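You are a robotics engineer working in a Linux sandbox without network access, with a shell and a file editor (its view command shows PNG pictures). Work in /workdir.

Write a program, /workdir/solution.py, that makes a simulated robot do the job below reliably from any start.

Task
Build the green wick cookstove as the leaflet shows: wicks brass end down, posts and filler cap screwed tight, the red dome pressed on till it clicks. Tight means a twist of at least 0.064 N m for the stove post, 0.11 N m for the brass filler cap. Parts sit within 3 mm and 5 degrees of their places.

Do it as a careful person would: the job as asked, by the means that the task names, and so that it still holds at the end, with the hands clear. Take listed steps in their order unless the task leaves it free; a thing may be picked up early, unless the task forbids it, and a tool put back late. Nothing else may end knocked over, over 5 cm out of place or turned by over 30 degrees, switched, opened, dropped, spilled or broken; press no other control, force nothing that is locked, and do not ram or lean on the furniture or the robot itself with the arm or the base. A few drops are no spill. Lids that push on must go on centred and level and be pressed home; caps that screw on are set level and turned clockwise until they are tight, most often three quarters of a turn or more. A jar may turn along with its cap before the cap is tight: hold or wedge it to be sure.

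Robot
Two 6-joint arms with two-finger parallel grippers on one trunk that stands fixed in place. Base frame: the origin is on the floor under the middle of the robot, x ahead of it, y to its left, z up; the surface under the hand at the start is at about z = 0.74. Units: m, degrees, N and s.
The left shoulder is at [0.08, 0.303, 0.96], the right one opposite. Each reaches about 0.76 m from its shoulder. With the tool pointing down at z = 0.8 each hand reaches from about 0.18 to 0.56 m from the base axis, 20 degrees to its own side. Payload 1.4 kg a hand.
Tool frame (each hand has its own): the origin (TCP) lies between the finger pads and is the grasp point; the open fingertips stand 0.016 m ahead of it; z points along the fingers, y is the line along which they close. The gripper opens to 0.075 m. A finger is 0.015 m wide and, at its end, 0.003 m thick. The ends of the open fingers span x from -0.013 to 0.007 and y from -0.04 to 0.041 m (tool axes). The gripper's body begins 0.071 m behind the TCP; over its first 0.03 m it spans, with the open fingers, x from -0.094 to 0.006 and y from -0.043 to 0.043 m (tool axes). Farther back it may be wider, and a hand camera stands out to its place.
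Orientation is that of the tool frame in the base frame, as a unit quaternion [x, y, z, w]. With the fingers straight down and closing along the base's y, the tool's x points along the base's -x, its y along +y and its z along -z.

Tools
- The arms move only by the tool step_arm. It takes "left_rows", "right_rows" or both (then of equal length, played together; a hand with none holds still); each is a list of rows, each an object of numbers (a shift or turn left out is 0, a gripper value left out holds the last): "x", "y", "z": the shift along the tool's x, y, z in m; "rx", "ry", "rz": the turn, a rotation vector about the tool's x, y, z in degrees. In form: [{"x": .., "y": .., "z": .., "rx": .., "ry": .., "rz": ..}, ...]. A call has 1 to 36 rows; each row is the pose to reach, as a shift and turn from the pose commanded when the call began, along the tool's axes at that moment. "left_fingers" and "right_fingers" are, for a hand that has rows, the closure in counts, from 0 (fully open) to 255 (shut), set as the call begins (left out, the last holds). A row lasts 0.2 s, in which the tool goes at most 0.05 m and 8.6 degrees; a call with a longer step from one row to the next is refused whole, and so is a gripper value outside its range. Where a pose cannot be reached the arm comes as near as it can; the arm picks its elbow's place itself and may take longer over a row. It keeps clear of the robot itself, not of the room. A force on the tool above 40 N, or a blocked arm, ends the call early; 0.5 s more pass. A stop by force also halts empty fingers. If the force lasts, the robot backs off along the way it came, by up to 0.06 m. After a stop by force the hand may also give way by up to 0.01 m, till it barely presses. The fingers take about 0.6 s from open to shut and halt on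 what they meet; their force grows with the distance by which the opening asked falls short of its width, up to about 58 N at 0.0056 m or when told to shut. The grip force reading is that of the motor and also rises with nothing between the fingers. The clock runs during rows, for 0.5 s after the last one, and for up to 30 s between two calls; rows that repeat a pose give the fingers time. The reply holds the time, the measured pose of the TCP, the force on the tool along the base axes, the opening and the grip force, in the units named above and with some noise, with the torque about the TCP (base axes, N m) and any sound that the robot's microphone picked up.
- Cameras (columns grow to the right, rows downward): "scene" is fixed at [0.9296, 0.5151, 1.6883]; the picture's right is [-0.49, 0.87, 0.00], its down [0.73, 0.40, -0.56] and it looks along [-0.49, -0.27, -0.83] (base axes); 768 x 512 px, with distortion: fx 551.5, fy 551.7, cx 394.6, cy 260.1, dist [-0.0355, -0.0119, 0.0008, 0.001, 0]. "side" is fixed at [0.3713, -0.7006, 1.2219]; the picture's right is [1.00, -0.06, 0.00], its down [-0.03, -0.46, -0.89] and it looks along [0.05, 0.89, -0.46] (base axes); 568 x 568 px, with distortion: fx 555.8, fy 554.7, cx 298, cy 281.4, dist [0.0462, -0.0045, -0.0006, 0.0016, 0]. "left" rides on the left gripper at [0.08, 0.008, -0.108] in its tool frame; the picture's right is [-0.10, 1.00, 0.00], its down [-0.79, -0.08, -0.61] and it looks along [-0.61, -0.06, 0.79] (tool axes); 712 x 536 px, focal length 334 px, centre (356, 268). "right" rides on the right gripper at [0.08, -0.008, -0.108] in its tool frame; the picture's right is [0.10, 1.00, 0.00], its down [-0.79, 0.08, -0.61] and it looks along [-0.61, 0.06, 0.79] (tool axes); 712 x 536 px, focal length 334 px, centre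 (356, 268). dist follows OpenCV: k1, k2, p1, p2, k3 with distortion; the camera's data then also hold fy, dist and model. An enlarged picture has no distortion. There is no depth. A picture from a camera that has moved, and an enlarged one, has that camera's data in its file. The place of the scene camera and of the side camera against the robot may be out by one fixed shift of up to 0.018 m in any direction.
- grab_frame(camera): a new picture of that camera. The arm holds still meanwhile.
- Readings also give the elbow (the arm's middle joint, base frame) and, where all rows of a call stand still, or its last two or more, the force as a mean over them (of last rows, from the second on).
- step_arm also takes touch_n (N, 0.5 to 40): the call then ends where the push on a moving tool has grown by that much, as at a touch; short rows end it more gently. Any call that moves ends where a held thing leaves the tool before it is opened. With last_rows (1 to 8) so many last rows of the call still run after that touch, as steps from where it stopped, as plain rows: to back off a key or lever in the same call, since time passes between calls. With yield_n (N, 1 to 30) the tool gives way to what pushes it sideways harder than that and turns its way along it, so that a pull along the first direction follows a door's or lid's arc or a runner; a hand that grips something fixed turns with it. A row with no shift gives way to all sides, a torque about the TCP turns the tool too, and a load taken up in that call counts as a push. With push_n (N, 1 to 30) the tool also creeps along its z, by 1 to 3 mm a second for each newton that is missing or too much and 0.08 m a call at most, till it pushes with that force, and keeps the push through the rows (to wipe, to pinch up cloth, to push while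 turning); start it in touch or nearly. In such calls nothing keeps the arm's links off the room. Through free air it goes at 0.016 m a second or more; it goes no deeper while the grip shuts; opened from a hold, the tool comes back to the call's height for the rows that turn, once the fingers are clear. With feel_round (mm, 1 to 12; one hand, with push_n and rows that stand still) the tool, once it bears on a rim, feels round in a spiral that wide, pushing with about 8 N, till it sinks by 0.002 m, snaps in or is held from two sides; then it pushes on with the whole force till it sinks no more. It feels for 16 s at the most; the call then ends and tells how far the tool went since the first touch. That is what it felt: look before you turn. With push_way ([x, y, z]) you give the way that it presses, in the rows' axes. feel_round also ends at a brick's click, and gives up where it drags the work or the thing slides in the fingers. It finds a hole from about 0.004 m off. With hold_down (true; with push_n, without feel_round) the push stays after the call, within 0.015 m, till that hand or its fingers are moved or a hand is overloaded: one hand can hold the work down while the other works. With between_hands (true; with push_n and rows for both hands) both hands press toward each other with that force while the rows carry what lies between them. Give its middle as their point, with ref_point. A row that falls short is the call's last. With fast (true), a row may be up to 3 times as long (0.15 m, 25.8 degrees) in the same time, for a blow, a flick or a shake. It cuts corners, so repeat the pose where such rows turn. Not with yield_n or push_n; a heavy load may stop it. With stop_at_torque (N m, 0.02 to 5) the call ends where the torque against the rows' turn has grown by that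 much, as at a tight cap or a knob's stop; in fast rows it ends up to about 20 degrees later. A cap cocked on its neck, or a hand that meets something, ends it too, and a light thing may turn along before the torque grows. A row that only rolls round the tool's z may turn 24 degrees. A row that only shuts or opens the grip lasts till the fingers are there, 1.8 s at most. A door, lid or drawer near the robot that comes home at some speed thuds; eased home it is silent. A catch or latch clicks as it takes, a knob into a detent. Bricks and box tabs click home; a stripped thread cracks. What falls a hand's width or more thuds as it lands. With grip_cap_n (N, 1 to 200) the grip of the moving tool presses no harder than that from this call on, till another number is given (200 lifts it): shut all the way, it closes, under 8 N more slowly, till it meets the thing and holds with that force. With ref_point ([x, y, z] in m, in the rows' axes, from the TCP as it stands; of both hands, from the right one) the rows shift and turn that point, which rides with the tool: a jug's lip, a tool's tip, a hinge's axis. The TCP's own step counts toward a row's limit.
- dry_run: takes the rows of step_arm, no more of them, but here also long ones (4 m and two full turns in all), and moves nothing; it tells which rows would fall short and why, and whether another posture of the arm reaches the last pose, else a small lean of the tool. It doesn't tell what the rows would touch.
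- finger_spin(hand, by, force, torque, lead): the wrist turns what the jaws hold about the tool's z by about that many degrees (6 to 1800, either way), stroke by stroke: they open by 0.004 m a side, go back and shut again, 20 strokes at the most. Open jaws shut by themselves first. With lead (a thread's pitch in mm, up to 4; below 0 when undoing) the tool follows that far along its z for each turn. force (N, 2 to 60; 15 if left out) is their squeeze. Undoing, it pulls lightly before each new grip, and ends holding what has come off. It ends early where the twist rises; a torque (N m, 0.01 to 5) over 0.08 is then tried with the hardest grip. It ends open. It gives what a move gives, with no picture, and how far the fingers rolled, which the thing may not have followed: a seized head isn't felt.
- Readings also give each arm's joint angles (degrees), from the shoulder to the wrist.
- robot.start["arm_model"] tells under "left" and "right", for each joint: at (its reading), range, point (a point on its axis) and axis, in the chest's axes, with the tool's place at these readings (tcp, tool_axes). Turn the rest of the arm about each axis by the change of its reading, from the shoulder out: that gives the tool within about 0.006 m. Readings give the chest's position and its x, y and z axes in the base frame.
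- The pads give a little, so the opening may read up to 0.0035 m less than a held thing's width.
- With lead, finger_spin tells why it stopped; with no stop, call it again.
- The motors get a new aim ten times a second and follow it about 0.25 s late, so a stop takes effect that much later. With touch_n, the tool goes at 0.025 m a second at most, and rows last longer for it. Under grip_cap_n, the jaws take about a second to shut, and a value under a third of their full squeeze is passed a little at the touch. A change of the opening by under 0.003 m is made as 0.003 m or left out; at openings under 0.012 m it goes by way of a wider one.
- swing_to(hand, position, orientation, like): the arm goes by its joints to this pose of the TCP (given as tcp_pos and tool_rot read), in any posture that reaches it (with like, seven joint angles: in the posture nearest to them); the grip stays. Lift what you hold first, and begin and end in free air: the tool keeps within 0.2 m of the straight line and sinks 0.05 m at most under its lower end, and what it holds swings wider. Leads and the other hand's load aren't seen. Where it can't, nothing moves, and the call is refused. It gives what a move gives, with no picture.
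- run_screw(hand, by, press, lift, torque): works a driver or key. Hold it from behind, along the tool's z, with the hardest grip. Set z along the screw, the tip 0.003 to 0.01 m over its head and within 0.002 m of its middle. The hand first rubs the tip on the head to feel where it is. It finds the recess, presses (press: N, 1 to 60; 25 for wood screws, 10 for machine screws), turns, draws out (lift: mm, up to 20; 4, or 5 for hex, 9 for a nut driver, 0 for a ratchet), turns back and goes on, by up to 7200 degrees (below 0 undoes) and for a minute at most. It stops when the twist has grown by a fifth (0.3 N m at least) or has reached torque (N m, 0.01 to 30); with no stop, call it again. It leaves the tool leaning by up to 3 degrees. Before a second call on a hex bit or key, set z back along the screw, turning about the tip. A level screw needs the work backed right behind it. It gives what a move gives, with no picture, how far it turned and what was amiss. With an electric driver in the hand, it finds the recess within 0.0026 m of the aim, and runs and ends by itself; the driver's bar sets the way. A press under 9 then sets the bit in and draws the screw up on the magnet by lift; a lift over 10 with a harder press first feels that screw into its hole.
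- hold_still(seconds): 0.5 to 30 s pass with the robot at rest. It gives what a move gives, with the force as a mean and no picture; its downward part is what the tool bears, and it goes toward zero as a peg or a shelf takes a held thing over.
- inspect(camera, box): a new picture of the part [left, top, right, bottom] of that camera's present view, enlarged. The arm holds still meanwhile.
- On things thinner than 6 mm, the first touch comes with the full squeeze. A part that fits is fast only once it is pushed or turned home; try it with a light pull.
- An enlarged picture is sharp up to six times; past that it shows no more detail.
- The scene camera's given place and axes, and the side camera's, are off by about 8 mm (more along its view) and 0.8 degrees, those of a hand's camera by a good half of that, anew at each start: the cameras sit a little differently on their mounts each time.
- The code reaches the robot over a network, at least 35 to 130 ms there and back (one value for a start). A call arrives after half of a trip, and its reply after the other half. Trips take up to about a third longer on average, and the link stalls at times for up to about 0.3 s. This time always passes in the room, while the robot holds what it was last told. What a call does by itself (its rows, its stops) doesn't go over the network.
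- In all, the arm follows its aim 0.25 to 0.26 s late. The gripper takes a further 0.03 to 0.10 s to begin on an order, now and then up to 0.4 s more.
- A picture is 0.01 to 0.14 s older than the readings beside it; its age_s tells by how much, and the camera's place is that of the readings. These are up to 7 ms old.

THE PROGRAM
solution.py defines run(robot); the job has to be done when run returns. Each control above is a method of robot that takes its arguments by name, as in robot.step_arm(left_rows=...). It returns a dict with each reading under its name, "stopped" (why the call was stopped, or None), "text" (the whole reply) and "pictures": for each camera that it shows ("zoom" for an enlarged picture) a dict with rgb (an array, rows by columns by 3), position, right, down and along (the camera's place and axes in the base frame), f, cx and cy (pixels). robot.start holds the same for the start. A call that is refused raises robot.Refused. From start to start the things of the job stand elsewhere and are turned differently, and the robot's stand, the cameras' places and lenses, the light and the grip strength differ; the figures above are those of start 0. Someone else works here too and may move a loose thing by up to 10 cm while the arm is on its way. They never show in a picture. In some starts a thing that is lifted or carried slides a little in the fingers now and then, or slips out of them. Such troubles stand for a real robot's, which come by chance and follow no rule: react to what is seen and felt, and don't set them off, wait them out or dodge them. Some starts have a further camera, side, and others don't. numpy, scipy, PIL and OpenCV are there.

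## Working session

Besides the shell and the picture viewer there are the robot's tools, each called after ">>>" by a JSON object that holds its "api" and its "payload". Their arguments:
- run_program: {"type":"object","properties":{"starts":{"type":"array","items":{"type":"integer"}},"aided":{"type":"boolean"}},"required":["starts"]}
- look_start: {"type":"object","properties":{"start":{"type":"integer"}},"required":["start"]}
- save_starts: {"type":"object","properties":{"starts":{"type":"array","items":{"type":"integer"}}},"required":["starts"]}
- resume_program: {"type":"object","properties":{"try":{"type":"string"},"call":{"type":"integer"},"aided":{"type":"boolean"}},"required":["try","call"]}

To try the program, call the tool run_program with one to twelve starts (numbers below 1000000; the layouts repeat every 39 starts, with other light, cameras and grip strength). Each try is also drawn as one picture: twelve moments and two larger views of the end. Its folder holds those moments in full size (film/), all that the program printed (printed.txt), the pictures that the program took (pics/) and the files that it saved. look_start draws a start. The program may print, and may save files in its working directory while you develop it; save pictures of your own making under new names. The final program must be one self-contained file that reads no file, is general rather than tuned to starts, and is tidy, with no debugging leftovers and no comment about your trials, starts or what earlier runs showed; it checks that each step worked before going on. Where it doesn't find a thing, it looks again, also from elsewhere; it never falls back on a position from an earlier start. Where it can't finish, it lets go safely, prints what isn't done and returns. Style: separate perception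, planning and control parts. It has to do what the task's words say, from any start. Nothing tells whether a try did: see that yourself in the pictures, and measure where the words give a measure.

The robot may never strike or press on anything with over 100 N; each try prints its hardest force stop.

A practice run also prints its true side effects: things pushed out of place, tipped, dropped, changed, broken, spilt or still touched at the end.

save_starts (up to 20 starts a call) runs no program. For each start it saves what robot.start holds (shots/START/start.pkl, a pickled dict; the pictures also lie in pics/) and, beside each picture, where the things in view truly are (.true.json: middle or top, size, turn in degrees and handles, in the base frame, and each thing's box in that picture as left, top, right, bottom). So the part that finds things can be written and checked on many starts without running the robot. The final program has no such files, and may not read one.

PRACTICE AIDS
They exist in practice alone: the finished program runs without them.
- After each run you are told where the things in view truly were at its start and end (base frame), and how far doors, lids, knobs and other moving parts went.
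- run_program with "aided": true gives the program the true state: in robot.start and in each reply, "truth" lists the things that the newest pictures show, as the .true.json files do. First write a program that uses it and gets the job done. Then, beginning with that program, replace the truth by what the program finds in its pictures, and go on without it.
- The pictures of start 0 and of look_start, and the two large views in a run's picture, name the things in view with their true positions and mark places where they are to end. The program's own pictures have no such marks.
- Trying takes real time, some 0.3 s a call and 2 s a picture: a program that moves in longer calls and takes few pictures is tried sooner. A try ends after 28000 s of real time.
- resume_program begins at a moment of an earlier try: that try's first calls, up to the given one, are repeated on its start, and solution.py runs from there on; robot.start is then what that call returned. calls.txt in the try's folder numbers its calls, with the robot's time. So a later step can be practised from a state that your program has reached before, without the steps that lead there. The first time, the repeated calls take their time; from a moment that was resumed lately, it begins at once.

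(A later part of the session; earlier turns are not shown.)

```bash
cd /workdir && cat src/vision.py
```

```text
from room import *
import cv2
from scipy.linalg import block_diag

GOOD_FIT, FAIR_FIT = 0.5, 0.35


class Picture:
    """A picture without distortion, and the camera's place as the robot gave it."""

    def __init__(self, data):
        rgb = np.asarray(data['rgb'])
        self.f, self.centre = data['f'], np.array([data['cx'], data['cy']], float)
        if 'dist' in data:
            k = np.array([[self.f, 0, data['cx'] - 0.5], [0, data.get('fy', self.f), data['cy'] - 0.5], [0, 0, 1]])
            square = k.copy()
            square[1, 1] = self.f
            rgb = cv2.undistort(rgb, k, np.array(data['dist'], float), None, square)
        self.rgb = rgb
        self.size = np.array(rgb.shape[1::-1])
        self.smooth = cv2.GaussianBlur(rgb.astype(np.float32), (0, 0), 0.6)
        u, _, v = np.linalg.svd(np.array([data['right'], data['down'], data['along']]).T)
        self.given = pose(data['position'], u @ v)

    def pixels(self, points):
        """Where points, given in the camera's axes, show."""
        return points[..., :2] / np.maximum(points[..., 2:], 1e-3) * self.f + self.centre

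    def rays(self, pixels):
        xy = (np.asarray(pixels, float) - self.centre) / self.f
        return np.concatenate([xy, np.ones(xy.shape[:-1] + (1,))], axis=-1)

    def inside(self, pixels, margin=3):
        return np.all((pixels > margin) & (pixels < self.size - margin), axis=-1)

    def sample(self, pixels, image=None):
        image = self.smooth if image is None else image
        flat = (pixels - 0.5).astype(np.float32).reshape(-1, 2)
        padded = np.concatenate([flat, np.zeros((-len(flat) % 512 + 512, 2), np.float32)]).reshape(-1, 512, 2)
        values = cv2.remap(image, padded, None, cv2.INTER_LINEAR, borderMode=cv2.BORDER_REPLICATE)
        return values.reshape((-1,) + image.shape[2:])[:len(flat)].reshape(pixels.shape[:-1] + image.shape[2:])

    def normals(self, edges):
        """The edges' normals in the picture, pointing out of the thing."""
        at = self.pixels(edges.point)
        along, out = (self.pixels(edges.point + 1e-4 * v) - at for v in (edges.along, edges.out))
        normal = along[:, ::-1] * [1, -1] / (np.linalg.norm(along, axis=1)[:, None] + 1e-12)
        return normal * np.where(np.sum(normal * out, axis=1) < 0, -1, 1)[:, None]

    def contrast(self, edges, reach):
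        """How strongly the picture steps at each whole pixel along each edge's normal. Steps count for more in the dark."""
        at, normal = self.pixels(edges.point), self.normals(edges)
        spots = at[:, None] + np.arange(-reach - 2, reach + 3)[None, :, None] * normal[:, None]
        along = (normal[:, ::-1] * [1, -1])[:, None]
        colour = sum(self.sample(spots + k * along) for k in (-1.2, 0, 1.2)) / 3
        inward = (colour[:, :-2] - colour[:, 2:]) / 2 * np.sqrt(np.maximum(1, 90 / (colour[:, 1:-1].mean(axis=2, keepdims=True) + 15)))
        grey = inward.mean(axis=2, keepdims=True)
        size = np.sqrt(np.sum(grey ** 2 + 4 * (inward - grey) ** 2, axis=2) / 3)
        wrong_way = np.sum(inward * edges.step[:, None], axis=2) < 0
        return np.where(wrong_way, 4 * size / (size + 12), size) * self.inside(spots[:, 1:-1], 2)


def visible_edges(picture, solids, t, others=(), gap=6.0):
    """The edges of a thing at pose t (camera's axes) that nothing hides, in the camera's axes."""
    eye = inv(t)[:3, 3]
    edges = Edges.join(e for s in solids for e in s.edges(eye, gap * np.linalg.norm(eye) / picture.f)).moved(t)
    edges = edges[(edges.point[:, 2] > 0.02) & picture.inside(picture.pixels(edges.point))]
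    return edges[~hidden_by([(solids, t)] + list(others), np.zeros(3), edges.point)]


def edge_rates(picture, edges, normal, t):
    """How many pixels each edge point moves along its normal for each unit of a step of the pose t."""
    p = edges.point
    push = np.c_[normal, -np.sum(normal * p[:, :2], axis=1) / p[:, 2]] * (picture.f / p[:, 2:])
    return np.c_[push @ t[:3, :3], np.cross(p - t[:3, 3], push) @ t[:3, :3]]


def edge_candidates(picture, edges, reach, count=4):
    """The offsets of the strongest steps along each normal, and how much each is to be believed."""
    c = picture.contrast(edges, reach)
    before, mid, after = c[:, :-2], c[:, 1:-1], c[:, 2:]
    peak = np.where((mid >= before) & (mid > after) & (mid > 1.5), mid, 0)
    best = np.argsort(-peak, axis=1)[:, :count]
    place = np.arange(-reach, reach + 1) + 0.5 * (before - after) / np.minimum(before - 2 * mid + after, -1e-6)
    strength = np.take_along_axis(peak, best, 1)
    return np.where(strength > 0, np.take_along_axis(place, best, 1), 0), strength ** 2 / (strength ** 2 + 5.0 ** 2)


class Fit:
    """A thing's pose in the camera's axes, what the picture alone tells of it, and how well the edges agree (0 to 1): all of them
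    (score), and those that tell the thing's height (ends), if any show."""

    def __init__(self, t, information=np.zeros((6, 6)), pull=np.zeros(6), score=0.0, count=0, ends=np.nan):
        self.pose, self.information, self.pull, self.score, self.count, self.ends = t, information, pull, score, count, ends
        self.good = score > GOOD_FIT


def refine(picture, solids, start, covariance, others=(), blur=(4.0, 2.5, 1.5, 1.0, 0.7), prior=None):
    """Pulls a model's edges onto the picture's, trusting ever nearer edges only. The outline may show a little too wide,
    and more so at the top than at the foot or the other way round. A black outline's width varies most."""
    t, prior = start, start if prior is None else prior
    facet = 0.15 * MM * picture.f / np.linalg.norm(start[:3, 3])
    for width in np.hypot(blur, 0.6 * facet):
        edges = visible_edges(picture, solids, t, others)
        if len(edges) < 8:
            return Fit(start)
        black = np.mean(np.all(edges.step == DARK, axis=1)) ** 2
        belief = block_diag(np.linalg.inv(covariance), (0.2 + facet / 3 + 0.8 * black) ** -2, (0.25 + 0.8 * black) ** -2)
        place, trust = edge_candidates(picture, edges, int(np.ceil(2.5 * width)) + 1)
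        height = edges.point @ t[:3, 2]
        rates = np.c_[edge_rates(picture, edges, picture.normals(edges), t), np.ones(len(edges)), (height - height.mean()) / (height.std() + 0.01)]
        share = edges.weight / (0.8 * width) ** 2 * min(1.0, 120.0 / len(edges))
        step, away = np.zeros(8), np.r_[offset(prior, t), 0, 0]
        for _ in range(6):
            miss = place - (rates @ step)[:, None]
            near = trust * np.exp(-0.5 * (miss / width) ** 2)
            weight = near / (near.sum(axis=1, keepdims=True) + 0.15) * share[:, None]
            normal = rates.T @ (rates * weight.sum(axis=1)[:, None])
            step = np.linalg.solve(normal + belief, rates.T @ np.sum(weight * place, axis=1) - belief @ away)
        t = nudge(t, step[:6])
    agreement = (trust * np.exp(-0.5 * miss ** 2 / (1.2 ** 2 + facet ** 2))).max(axis=1)
    level = edges.weight * np.abs(rates[:, 2]) * edges.point[:, 2] / picture.f
    score, ends = np.average(agreement, weights=edges.weight), np.average(agreement, weights=level) if level.sum() > 1 else np.nan
    information = normal[:6, :6] - normal[:6, 6:] @ np.linalg.solve((normal + belief)[6:, 6:], normal[6:, :6])
    return Fit(t, information, (belief @ (away + step))[:6], score, len(edges), ends)


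def step_size(picture, spots, normal, step, stride, image=None):
    """How clearly (0 to 1) the picture steps across these spots."""
    inward = picture.sample(spots - stride * normal, image) - picture.sample(spots + stride * normal, image)
    grey = inward.mean(axis=-1, keepdims=True)
    size = np.sqrt(np.sum(grey ** 2 + 4 * (inward - grey) ** 2, axis=-1) / 3)
    size *= np.where(np.sum(inward * step, axis=-1) < 0, 0.2, 1.0) * picture.inside(spots)
    return size / (size + 15)


def slide(picture, edges, t, reach, keep=2):
    """The poses, swung about the camera by up to reach pixels, at which the model's edges lie best on the picture's."""
    edges = edges[::len(edges) // 250 + 1]
    stride = max(1.5, reach / 24)
    grid = np.arange(-reach, reach + 0.1, stride)
    shifts = np.stack(np.meshgrid(grid, grid), axis=-1)
    at = picture.pixels(edges.point)
    soft = cv2.GaussianBlur(picture.smooth, (0, 0), 0.7 * stride)
    total = (step_size(picture, at + shifts[:, :, None], picture.normals(edges), edges.step, stride, soft) @ edges.weight).astype(np.float32)
    peaks = np.argwhere(total == cv2.dilate(total, np.ones((5, 5))))
    peaks = peaks[np.argsort(-total[tuple(peaks.T)])[:keep]]
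    middle = at.mean(axis=0)
    return [pose(axes=rot(np.cross(unit(picture.rays(middle)), unit(picture.rays(middle + shifts[tuple(p)]))))) @ t for p in peaks]


def match(picture, solids, t, covariance, others=()):
    """The best fit of a model that is expected at pose t, give or take the covariance. Right there a fair fit is good enough."""
    edges = visible_edges(picture, solids, t, others)
    if len(edges) < 8:
        return Fit(t)
    rates = edge_rates(picture, edges, picture.normals(edges), t)
    doubt = np.percentile(np.sqrt(np.sum(rates @ covariance * rates, axis=1)), 80)
    starts = [t] + (slide(picture, edges, t, min(3 * doubt + 3, 140)) if doubt > 1.5 else [])
    widest = np.clip(doubt / 2, 2.5, 9.0)
    blur = np.geomspace(widest, 0.7, int(np.log(widest / 0.7) / 0.42) + 1)
    surprise = lambda fit: offset(t, fit.pose) @ np.linalg.solve(covariance, offset(t, fit.pose))
    fits = [refine(picture, solids, start, 2 * covariance, others, blur, t) for start in starts]
    best = max(fits, key=lambda fit: fit.score - 0.004 * surprise(fit))
    best.good |= best.score > FAIR_FIT and surprise(best) < 9
    return best


def best_turns(picture, details, t, turns, others=()):
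    """The turns of a thing about its axis, best first, by how well its details lie on the picture's edges."""
    def clarity(turn):
        edges = visible_edges(picture, details, t @ pose(axes=rot_z(turn)), others, gap=3.0)
        return np.sum(edges.weight * (step_size(picture, picture.pixels(edges.point), picture.normals(edges), edges.step, 1.8) - 0.3))
    return sorted(turns, key=clarity, reverse=True)
```

```bash
cd /workdir && cat src/job.py
```

```text
from fitter import *
from contextlib import suppress


class Job:
    """Builds the stove in the leaflet's order."""
    AWKWARD = 3.0

    def __init__(self, robot):
        self.cell = Cell(robot)
        self.fitter = Fitter(self.cell)
        self.seats, self.done, self.arranged = {}, [], None

    def free_seats(self, model):
        return [seat for seat in self.seats[model] if not any(part.seat is seat for part in self.cell.things(model))]

    def next_pair(self, model):
        """The next part of that kind and its seat: the part nearest to the arm on its side, and the seat farthest from it."""
        parts = [part for part in self.cell.things(model) if part not in self.done]
        shoulder = min((arm.kin.base for arm in self.cell.arms), key=lambda base: np.linalg.norm(base - parts[0].pose[:3, 3]))
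        away = lambda frame: np.linalg.norm((frame.pose[:3, 3] - shoulder)[:2])
        return min(parts, key=away), max(self.free_seats(model), key=away)

    def to_do(self):
        every = [model for model, (places, _, _) in ASSEMBLY.items() for _ in places]
        return every[len(self.done):]

    def stopover(self, part, spots, onward=lambda spot: 0.0):
        """The best of the spots to set a part down at, counting the onward cost from there, or None."""
        best = np.inf, None
        for spot in spots:
            if best[0] > 1.5:
                best = min(best, (self.fitter.plan(part, spot)[0] + onward(spot), spot), key=lambda option: option[0])
        return best[1]

    def clear_away(self, part, trail):
        """Moves a small part off the tank's trail."""
        seat = self.seats[part.model][0]
        spot = self.stopover(part, self.cell.layout.spots(part, trail[-1] @ seat.local, seat.rise, trail))
        if spot is None:
            raise Trouble(f'there is no room for the {part.model.name}')
        debug('STAGE', part.model.name, spot.pose[:2, 3])
        self.fitter.move(part, spot)

    def draw_near(self, thing):
        """Tows the thing once, if that helps, or first clears a small part out of its way. Tells whether there was anything to do."""
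        tow = self.cell.layout.tow(thing, self.cell.reaches)
        if tow is not None and tow.swept:
            self.clear_away(tow.swept[0], tow.poses)
        elif tow is not None:
            debug('TOW', thing.model.name, tow.side, np.round(tow.grip.spots[0][:2]), round(np.degrees(np.arccos(-tow.hold[2, 2]))), [(t[:2, 3], round(bearing(t[:3, 0]))) for t in (tow.poses[0], tow.poses[-1])])
            self.fitter.tow(thing, tow)
        return tow is not None

    def arrange(self):
        """Brings the tank to where the arms work well on it, unless it still stands where it was last brought."""
        tank = self.cell.tank
        if self.arranged is not None and np.linalg.norm(tank.pose[:2, 3] - self.arranged) < 0.02:
            return
        try:
            for _ in range(10):
                if not self.fitter.persist(tank, lambda: self.draw_near(tank)):
                    break
        finally:
            self.arranged = tank.pose[:2, 3].copy()

    def tow_ring(self):
        """Tows the pot ring nearer while it is awkward to take and there is a way to do so."""
        ring = self.cell.things(RING)[0]
        for _ in range(3):
            if self.fitter.plan(ring, self.seats[RING][0])[0] < self.AWKWARD or not self.fitter.persist(ring, lambda: self.draw_near(ring)):
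                break

    def fetch(self, part, seat):
        """Brings a part nearer if it is awkward to take to its seat in one go. A post stops over on another stud."""
        direct = self.fitter.plan(part, seat)[0]
        if direct > self.AWKWARD and part.model is not WICK:
            onward = lambda spot: self.fitter.plan(part, seat, spot)[0]
            spots = self.free_seats(POST) if part.model is POST else self.cell.layout.spots(part, seat.pose, seat.rise)
            spot = self.stopover(part, spots, onward)
            if spot is not None and onward(spot) < direct - 1.5:
                debug('STAGE', part.model.name, spot.pose[:2, 3])
                self.fitter.move(part, spot)

    def if_possible(self, step, *arguments):
        """Does a step that only makes the job easier. If it fails, the job goes on without it."""
        try:
            step(*arguments)
        except Trouble:
            self.clear_hands()

    def install(self, part, seat):
        """Makes the part's way to its seat as easy as may be, and fits it."""
        self.if_possible(self.arrange)
        if part.model in (POST, RING):
            self.if_possible(self.tow_ring)
        if part.seat is not seat and not part.fallen:
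            self.if_possible(self.fetch, part, seat)
        self.fitter.fit(part, seat)

    def assemble(self):
        """Installs one part after another. What fails is done once more from the beginning, as things then stand."""
        for model in self.to_do():
            debug('checkpoint', model.name, self)
            part, seat = self.next_pair(model)
            try:
                self.install(part, seat)
            except Trouble:
                debug('TROUBLE', 'ANEW')
                self.clear_hands()
                self.install(part, seat)
            self.done.append(part)
            debug('truth', model.name)

    def set_aside(self, arm):
        """Puts down what the hand still holds."""
        part = arm.load
        for seat in self.fitter.refuges(part):
            with suppress(Trouble):
                if arm.load is part:
                    self.fitter.place(arm, seat)

    def clear_hands(self):
        """Leaves both hands empty, open and clear of the work."""
        for arm in self.cell.arms:
            if arm.load is not None and arm.load.model is not TANK and arm.holds():
                self.set_aside(arm)
            with suppress(Trouble):
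                if arm.grip is not None:
                    arm.open(arm.grip.opening)
                    arm.lift(0.05)
                self.cell.park(arm)

    def run(self):
        try:
            self.cell.survey()
            self.seats = {model: seats_on(self.cell.tank, model) for model in ASSEMBLY}
            self.assemble()
        except Exception as trouble:
            debug('exception', trouble)
            print(f'Stopped because {trouble}. Not done:', ', '.join(model.name for model in self.to_do()))
        self.clear_hands()


def run(robot):
    Job(robot).run()
```

```bash
cd /workdir && cat src/work.py src/planning.py
```

```text
from arm import *


class Cell:
    """The robot at its table: moves the arms clear of all that is known, and looks for things."""
    LOOSE = (SHIELD, RING, WICK_BLOCK, POST_BLOCK, OUTER, INNER, SPREADER, DOME, CAP)
    LOOKOUTS = [np.array([x, y, TABLE]) for x in (0.38, 0.64) for y in (-0.35, -0.05, 0.25, 0.55)]

    def __init__(self, robot):
        self.robot, self.belief = robot, Belief()
        self.arms = [Arm(robot, side, self.belief) for side in ('left', 'right')]
        self.eyes = Eyes(self.belief, self.arms)
        self.tank, self.layout, self.fixed = None, None, []

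    def partner(self, arm):
        return self.arms[arm is self.arms[0]]

    def nearest_first(self, point):
        """The arms, the empty one first, or else the one nearer to the point."""
        return sorted(self.arms, key=lambda arm: (arm.load is not None, np.linalg.norm(point - arm.kin.base)))

    def things(self, model):
        return [thing for thing in self.eyes.things if thing.model is model]

    def room(self, apart=(), arm=None):
        """All but those things. For an arm, also the other arm, and not what it holds itself."""
        many = [TRUNK] + [bulks_at(o.model, o.pose) for o in self.eyes.things if o not in apart and not (arm and o is arm.load)]
        if self.layout is None:
            many.append([bulk(0, 0, 1e3 * TABLE + 170, (550, 150), half=(350, 800))])
        if arm is not None:
            other = self.partner(arm)
            many.append(arm_bulks(other.kin, other.pose, other.width))
        return Room(many)

    def mover(self, arm, width=None):
        return arm.mover(width, None if arm.load is None else carry_balls(arm.load.local, skin(arm.load.model)))

    def reach(self, arm, apart):
        return Reach(arm.tool, self.room(apart))

    def reaches(self, apart):
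        return {arm.side: self.reach(arm, apart) for arm in self.arms}

    def arm(self, side):
        return self.arms[side == 'right']

    def visit(self, arm, goals, opening=None, wander=False):
        """Takes the hand to the first of the goals that there is a way to. Tells whether there was one."""
        mover, room = self.mover(arm, max(arm.width, opening or 0)), self.room(arm=arm)
        for poses in filter(None, (mover.route(room, arm.pose, goal, wander) for goal in goals)):
            arm.watching = None
            if arm.go(*poses, pace=0.02 if wander else 0.046, opening=opening):
                arm.command = blend(arm.command, arm.read, 0.2)
                return True
            debug('arm', 'STOPPED', arm, poses[-1])
            if arm.stopped:
                raise Trouble(f'the {arm.side} arm met something')
        return False

    def travel(self, arm, goals, opening=None):
        """Takes the hand to one of the goals, if need be after parking the other arm."""
        if not (self.visit(arm, goals, opening) or self.park(self.partner(arm)) and self.visit(arm, goals, opening)
                or self.visit(arm, goals, opening, wander=True)):
            debug('travel', arm, goals[-1], None, self)
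            raise Trouble(f'there is no way for the {arm.side} arm')

    def park(self, arm):
        goals = [pose([0.27, 0.56 * arm.kin.sign, z], tool_axes(45 * arm.kin.sign, 30)) for z in (1.06, 1.1)]
        return np.linalg.norm((arm.pose - goals[0])[:3, 3]) < 0.05 or self.visit(arm, goals) or self.visit(arm, goals[:1], wander=True)

    def face(self, arm, point, distance, suits=lambda t: True, **wish):
        """Takes the hand to where its camera shows the point."""
        vantages = itertools.islice(self.mover(arm).vantages(self.room(arm=arm), point, distance, **wish), 80)
        return self.visit(arm, itertools.islice(filter(suits, vantages), 6))

    def onlookers(self, arm, part, points, every):
        """The arm, its partner if that can be brought to watch these points of the part from the side, and else or also
        every fixed camera that shows them."""
        partner, middle = self.partner(arm), points.mean(axis=0)
        suits = lambda t: self.eyes.shows(partner, apply(t, CAMERA), points, part)
        if partner.watching is None or np.linalg.norm(partner.watching - middle) > 0.08 or not suits(partner.pose):
            partner.watching = middle if self.face(partner, middle, 0.32, suits, lean=35) else None
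        sources = [arm] if partner.watching is None else [arm, partner]
        fixed = self.fixed if every or partner.watching is None else []
        return sources + [source for source in fixed if self.eyes.shows(source, source.camera.pose[:3, 3], points, part)]

    def overview(self, arm, stands):
        """Pictures of the table from high up, each with the joint angles it was taken at."""
        shots = []
        for x, y, z, heading, lean in stands:
            goal = pose([x, y * arm.kin.sign, z], tool_axes(heading * arm.kin.sign, lean))
            if self.visit(arm, [goal]) or self.park(self.partner(arm)) and self.visit(arm, [goal]):
                shots.append((self.eyes.view(arm), arm, arm.tool.q))
        return shots

    def learn_arm(self, arm):
        """Looks at the tank from several sides, which tells the errors of the arm's joints."""
        tank, seen, fingers = self.tank, 0, False
        for distance, lean, veer in ((0.26, 20, 0), (0.22, 15, 60), (0.30, 45, 15), (0.22, 15, -60), (0.34, 5, 0), (0.26, 35, -30), (0.26, 35, 30)):
            if seen < 4 and self.face(arm, apply(tank.pose, TANK.middle), distance, lean=lean, veer=veer):
                view = self.eyes.view(arm)
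                fingers = fingers or self.eyes.observe_fingers(view, arm)
                if seen == 0 and arm is self.arms[0]:
                    t = self.eyes.appraise(view, TANK, tank.pose, spread(20, 2.5), [tank])[1]
                    tank.correct(np.radians([0, 0, 0, 0, 0, wrap(bearing(t[:3, 0]) - bearing(tank.pose[:3, 0]))]))
                seen += self.eyes.observe([view], tank).good
        if seen < 3:
            raise Trouble('the tank does not show clearly')

    def learn_fixed_cameras(self):
        """Measures where the fixed cameras stand against the tank, and takes on those that show it clearly."""
        for name in ('scene', 'side'):
            if name in self.robot.start['pictures']:
                source = FixedCamera(self.robot, name, self.belief)
                points = cube(apply(self.tank.pose, TANK.middle), 0.18)
                self.fixed += [source] * int(self.eyes.look([source], [self.tank], points)[self.tank].score > GOOD_FIT)

    def enrol(self, model, place):
        """Takes note of a thing on the table and of the parts that stand in it."""
        thing = self.eyes.add(model, place, STANDING)
        part, holes, play = STOCK.get(model, (None, (), 0))
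        for at in holes:
            seat = Seat(thing, pose(np.r_[at, HOLE_FLOOR] * MM), depth=model.height / MM - HOLE_FLOOR, rise=52, play=play)
            stock = self.eyes.add(part, seat.local, spread([play, play, 0.2], [2 * play, 2 * play, 0.1]), thing)
            stock.seat = stock.home = seat

    def survey(self):
        """Finds the tank, learns both arms on it and then finds all the parts."""
        left, right = self.arms
        shots = self.overview(right, [(0.32, 0.14, 1.02, -10, 7), (0.38, 0.22, 1.08, -10, 26)])
        self.park(right)
        shots += self.overview(left, [(0.32, 0.48, 1.02, 10, 7), (0.40, 0.42, 1.08, 5, 26), (0.34, 0.16, 1.02, -10, 9)])
        place = self.eyes.search([view for view, _, _ in shots], TANK, covariance=spread(15, 2.5))
        if place is None:
            place = self.hunt(TANK, self.LOOKOUTS, covariance=spread(15, 2.5))
        self.tank = self.eyes.add(TANK, place, spread([25, 25, 0.5], [0.1, 0.1, 5]))
        self.learn_arm(left)
        self.park(left)
        self.learn_fixed_cameras()
        self.learn_arm(right)
        for view, arm, q in shots:
            view.camera = arm.tool.at(q) @ arm.camera.local
        for model in self.LOOSE:
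            place = self.eyes.search([view for view, _, _ in shots], model)
            if place is not None:
                self.enrol(model, place)
        for model in self.LOOSE:
            if not self.things(model):
                self.enrol(model, self.hunt(model, self.LOOKOUTS))
        self.layout = Layout(self.eyes.things)

    def scan(self, spots):
        """Pictures of one spot of the table after another, each with the corners of the stretch that it shows."""
        for spot in spots:
            for arm in self.nearest_first(spot):
                if self.face(arm, spot, 0.38, lean=20) or self.park(self.partner(arm)) and self.face(arm, spot, 0.38, lean=20):
                    yield self.eyes.view(arm), spot[:2] - 0.22, spot[:2] + 0.22

    def hunt(self, model, spots, **options):
        """Looks round those spots till it finds such a thing standing. Returns its pose."""
        for view, low, high in self.scan(spots):
            place = self.eyes.search([view], model, low, high, **options)
            if place is not None:
                return place
        raise Trouble(f'the {model.name} is not to be seen')

    def viewpoints(self, thing, most=3):
        """Brings an empty hand's camera to one side of the thing after another. Yields that arm."""
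        middle, top = apply(thing.pose, thing.model.middle), outline(thing)[outline(thing)[:, 2].argmax()]
        for (lean, veer), arm in itertools.product(((25, 0), (45, 40), (45, -40)), self.nearest_first(middle)):
            suits = lambda t: self.eyes.shows(arm, apply(t, CAMERA), cube(top, 0.002), thing)
            if most and arm.load is None and self.face(arm, middle, 0.26, suits, lean=lean, veer=veer):
                most -= 1
                yield arm

    def spot(self, thing):
        """Looks from one side after another till a thing, and what it stands on, show where they should be. Tells whether they did."""
        things = [o for o in (thing.parent, thing) if isinstance(o, Thing)]
        for arm in self.viewpoints(thing):
            self.eyes.doubt(*things, share=0.7)
            if all(fit.good for fit in self.eyes.look([arm], things, widely=things).values()):
                return True
        return False

    def confirm(self, part, place):
        """Whether close looks from two sides agree on how a dropped part rests at that place."""
        self.belief.reset(part, place, None, LYING)
        made_out = False
        for arm in self.viewpoints(part, 4):
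            if made_out and self.eyes.look([arm], [part])[part].score > GOOD_FIT + 0.1:
                return True
            if made_out:
                self.belief.reset(part, place, None, LYING)
            made_out = self.eyes.make_out(arm, part)
        return False

    def find_again(self, thing):
        """Looks for a thing that is not where it was: round that place first, then all over the table."""
        last, thing.seat = np.r_[thing.pose[:2, 3], TABLE], None
        spots = [last] + sorted(self.LOOKOUTS, key=lambda spot: np.linalg.norm(spot - last))
        if thing.model in FALLEN_MARKS:
            places = (t for view, low, high in self.scan(spots) for t in self.eyes.search_dropped(view, thing, low, high)[:2])
            if not any(self.confirm(thing, place) for place in itertools.islice(places, 8)):
                raise Trouble(f'the {thing.model.name} is not to be seen')
        else:
            self.belief.reset(thing, self.hunt(thing.model, spots, apart=[o for o in self.eyes.things if o.rides_on(thing)]), None, STANDING)
        debug('FOUND AGAIN', thing.model.name, thing.pose[:3, 3] * 1e3, thing.pose[:3, 2], last[:2] * 1e3)
from routes import *
from copy import copy


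class Grip:
    """How a part is taken (mm, N). Each spot is a point of the part that comes to lie at the pad's point, and the fingers'
    heading there. The part looks the same after any of the turns."""

    def __init__(self, spots, thickness, opening, force, pad=(0, 0, 0), turns=range(0, 360, 10)):
        self.spots, self.force, self.turns = spots, force, turns
        self.thickness, self.opening, self.pad = thickness * MM, opening * MM, np.array(pad) * MM

    def holds(self, lean):
        """The tool's poses in the part's axes."""
        return [pose(np.array(point) * MM - axes @ self.pad, axes) for *point, heading in self.spots for axes in [tool_axes(heading, lean)]]


TIP, PAD, EDGE, CORNER = (1.5, 0, 10), (0, 0, 6), (5, 0, 6), (5, 0, 14)
GRIPS = {DOME: Grip([(0, 0, 11.5, 0)], 21, 34, 58, TIP),
         CAP: Grip([(0, 0, 11.5, 0)], 28.2, 36, 30, TIP),
         WICK: Grip([(0, 0, 62, 0)], 7.8, 20, 15, PAD),
         INNER: Grip([(0, 0, 57, 0)], 57.4, 70, 20, PAD),
         SPREADER: Grip([(0, 0, 21.5, 0)], 13.8, 28, 25, TIP),
         OUTER: Grip([(0, side * 46, 75, 0) for side in (1, -1)], 2.5, 14, 58, EDGE),
         POST: Grip([(0, 0, height, 0) for height in (100, 125)], 14, 26, 50),
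         SHIELD: Grip([(0, side * 59.2, 90, 0) for side in (1, -1)], 2.5, 14, 58, EDGE),
         RING: Grip([(*polar(54, FINS[0]), 15, FINS[0] + way) for way in (0, 180)], 4.6, 22, 58, TIP, (0, 120, 240))}
# Grips by the very tips of the fingers, which reach a little farther. They only serve to bring a part nearer.
FAR_GRIPS = {model: Grip(GRIPS[model].spots, 2.5, 14, 58, (5, 0, 16)) for model in (OUTER, SHIELD)}
# The ring's grip from outside, which leaves its other fins free for the other hand.
PASSING_GRIP = Grip(GRIPS[RING].spots[1:], 4.6, 22, 58, TIP, GRIPS[RING].turns)
# How far from its foot (mm) a fallen part may be taken.
SCOOPS = {DOME: (11,), CAP: (9, 3), WICK: (62, 52, 42, 22), POST: (125, 100, 70, 40)}
# The spots by which heavy or far things are towed over the table.
HITCHES = {TANK: [Grip([(*at, 60.8, heading) for heading in range(0, 360, 15)], thickness, thickness + 14, 58, CORNER)
                  for at, thickness in [(NECK, 20.4), (PEG, 11.7)] + [(stud, 4.9) for stud in STUDS]],
           RING: [Grip([(*polar(94, fin), 15, fin + way)], 4.6, 26, 58, CORNER) for fin in FINS for way in (0, 156, 168, 180, 192, 204)]}


def scoops(model, ways, leans):
    """Holds on a lying part with the fingertips just clear of what it lies on. They lean toward its top (way 0) or foot (180)."""
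    rest = tipped(model, np.zeros(3), 0)
    for height, way, lean in itertools.product(SCOOPS[model], ways, leans):
        t = pose(apply(rest, height * MM * UP), tool_axes(way, lean)) @ pose(-MM * np.array(TIP))
        tips = finger_balls(0)[finger_balls(0)[:, 2] > 0.015, :3]
        yield inv(rest) @ raised(t, max(0.0, 1.3 * MM - apply(t, tips)[:, 2].min()))


class Seat:
    """A place for a part's foot, on a thing or on the table. Counted from there (mm), the part comes to rest at the height rest,
    meets the seat's mouth at the height depth and is free to go sideways at the height rise. It has that much play."""

    def __init__(self, parent, local, rest=0.0, depth=0.0, rise=30.0, play=2.0):
        self.parent, self.local = parent, local
        self.rest, self.depth, self.rise, self.play = np.array([rest, depth, rise, play]) * MM

    @property
    def pose(self):
        return self.local if self.parent is None else self.parent.pose @ self.local

    def shifted(self, by):
        """The same seat that far aside (mm)."""
        other = copy(self)
        other.local = self.local @ pose(np.r_[by, 0] * MM)
        return other

    def turn(self, t):
        """How far a part at pose t is turned against the seat."""
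        return bearing((inv(self.pose) @ t)[:3, 0])

    def miss(self, t):
        """How far a part at pose t is off the axis and above the seat (m), and how much it tilts (degrees)."""
        d = inv(self.pose) @ t
        return np.hypot(*d[:2, 3]), d[2, 3], np.degrees(np.arccos(min(1.0, d[2, 2])))

    def takes(self, part, within=2.7 * MM):
        """Whether the part stands in the seat, or on its thread. Any place on the table will do."""
        aside, height, tilt = self.miss(part.pose)
        highest = self.rest + 2.5 * MM if part.model in THREADS else 2.2 * MM
        return self.parent is None or aside < within and -2.2 * MM < height < highest and tilt < 4


# For each part in the leaflet's order: its places on the tank, their height, and rest, depth, rise and play of its seats.
ASSEMBLY = {DOME: ([PEG], 55.3, (3.0, 9, 26, 0.3)),
            CAP: ([NECK], 55.5, (4.0, 11.7, 30, 0.3)),
            WICK: (TUBES, 55, (0, 46, 66, 0.3)),
            INNER: ([(0, 0)], 95, (0, 30, 48, 1.5)),
            SPREADER: ([(0, 0)], 152, (0, 8, 26, 1.5)),
            OUTER: ([(0, 0)], 95, (0, 30, 98, 1.5)),
            POST: (STUDS, 55.3, (2.6, 11.7, 31, 0.3)),
            SHIELD: ([(0, 0)], 95, (0, 6, 128, 1.0)),
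            RING: ([(0, 0)], 197.3, (0, 14, 32, 1.0))}
# For the parts that are screwed on: the twist that counts as tight (N m) and about how far they turn till then (degrees).
THREADS = {CAP: (0.11, 750), POST: (0.064, 1100)}


def seats_on(tank, model):
    places, height, measures = ASSEMBLY[model]
    return [Seat(tank, pose(np.r_[at, height] * MM), *measures) for at in places]


class Reach:
    """Judges where one arm can hold things, among what stands in the room. Costs are infinite for what cannot be done."""
    BEST_LEAN = 17

    def __init__(self, tool, room):
        self.tool, self.kin, self.room = tool, tool.kin, room

    def strain(self, t, rise):
        """The cost of the arm's posture at t and that much above it."""
        mover = Mover(self.tool, 0)
        slack = min(mover.stretch(t), mover.stretch(raised(t, rise)))
        if slack < 0.003:
            return np.inf
        q = self.kin.inverse(t)[0]
        return (0.012 / slack) ** 2 / 4 + (q[5] / 55) ** 2 + (q[4] / 40) ** 2

    def crowding(self, t, rise, opening):
        """The cost of what stands near the hand at t and on its way up from there, and of what blocks its camera's view."""
        mover = Mover(self.tool, opening)
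        if mover.clearance(self.room, t) < 0.5 * MM:
            return np.inf
        least = min(mover.clearance(self.room, raised(t, h)) for h in np.arange(0.005, rise + 0.02, 0.02))
        sightline = np.c_[np.linspace(apply(t, CAMERA) + 0.015 * UP, t[:3, 3], 12)[:-3], np.zeros(9)]
        return np.inf if least < 1.5 * MM else (4 * MM / least) ** 2 + 1.5 * (self.room.clearance(sightline) < 0.004)

    def best(self, poses, rise, opening):
        """The least cost among the poses, and that pose."""
        best = np.inf, None
        for strain, t in sorted(((self.strain(t, rise), t) for t in poses), key=lambda option: option[0]):
            if strain >= best[0]:
                break
            best = min(best, (strain + self.crowding(t, rise, opening), t), key=lambda option: option[0])
        return best

    def at(self, part, hold, grip, rise):
        """The least cost of having that hold on a part at that pose, and the tool's pose."""
        return self.best([turned(part, turn) @ hold for turn in grip.turns], rise, grip.opening)

    def carry(self, grip, stations):
        """The cheapest hold that serves at all stations (a part's pose and the rise from it): the cost and the tool's poses."""
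        best = np.inf, None
        for lean in sorted(range(0, 80, 4), key=lambda lean: abs(lean - self.BEST_LEAN)):
            for hold in grip.holds(lean):
                cost, poses = ((lean - self.BEST_LEAN) / 18) ** 2, []
                for part, rise in stations:
                    more, t = self.at(part, hold, grip, rise) if cost < best[0] else (np.inf, None)
                    cost, poses = cost + more, poses + [t]
                best = min(best, (cost, poses), key=lambda option: option[0])
        return best

    def meeting(self, other, model, held, seat):
        """Where this arm best passes a part, on which it has that hold, to the other arm, which is to bring it to the seat:
        the part's pose there and the other arm's hold, or None."""
        grip, options = GRIPS[model], []
        holds = [(cost + lean / 40, turned(np.eye(4), turn) @ hold) for lean in (20, 28, 36, 46, 56) for hold in grip.holds(lean)
                 for cost in [other.at(seat.pose, hold, grip, seat.rise)[0]] if cost < np.inf for turn in grip.turns]
        for x, y, z, turn in itertools.product((0.36, 0.42, 0.48), (-0.12, -0.04, 0.04), (0.12, 0.19, 0.26), range(0, 360, 20)):
            place = pose([x, y, TABLE + z], rot_z(turn))
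            cost = self.strain(place @ held, 0.05) + 3 * z - 3 * x
            if cost < 1 and self.room.clearance(carry_balls(place, skin(model))) > 0.025:
                options += [(cost + more + other.strain(place @ hold, 0.07), place, hold) for more, hold in holds]
        for cost, place, hold in sorted(options, key=lambda option: option[0]):
            mine, its = place @ held, place @ hold
            if cost < np.inf and self.crowding(mine, 0.05, grip.opening) + other.crowding(its, 0.07, 0.05) < 0.3:
                beside = Room([arm_bulks(self.kin, mine, grip.opening)])
                if min(Mover(other.tool, 0.05).clearance(beside, raised(its, height)) for height in (0, 0.07)) > 0.005:
                    return place, hold
        return None

    def grasps(self, part, grip):
        """The holds that can be had on a thing as it stands, each with its cost."""
        options = [(((lean - self.BEST_LEAN) / 18) ** 2 + self.strain(part @ hold, 0.03), hold)
                   for lean in range(11, 72, 4) for hold in grip.holds(lean)]
        return [(cost, hold) for strain, hold in options if strain < np.inf
                for cost in [strain + self.crowding(part @ hold, 0.03, grip.opening) / 4] if cost < np.inf]

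    def stroke(self, part, hold, opening, gap, most=120):
        """The widest turn about a standing part's axis that keeps that gap to all else: the turns at its start and its clockwise end."""
        mover = Mover(self.tool, opening)
        turns = np.arange(-120, 121, 5) + wrap(bearing(part[:3, 3] - self.kin.base) + 90 - bearing((part @ hold)[:3, 1]))
        free = [self.strain(t, 0.005) < 5 and mover.clearance(self.room, raised(t, 0.004)) > gap and mover.clearance(self.room, t) > 0
                for turn in turns for t in [turned(part, turn) @ hold]]
        runs = [list(run) for ok, run in itertools.groupby(range(len(turns)), free.__getitem__) if ok]
        run = turns[max(runs, key=len)] if runs else turns[:1]
        spare = max(0, run[-1] - run[0] - most) / 2
        return run[-1] - spare, run[0] + spare

    def twist(self, part, grip):
        """The best hold for screwing a standing part: its cost, the hold, and the turns at the start and the end of a stroke."""
        options = [(1.5 * lean + end - start + risk + 1e3 * (start - end < 25), hold, start, end) for lean in range(14, 56, 5)
                   for hold in grip.holds(lean) for gap, risk in ((5.5 * MM, 0), (3.5 * MM, 70))
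                   for start, end in [self.stroke(part, hold, grip.opening, gap)]]
        return min(options, key=lambda option: option[0])
```

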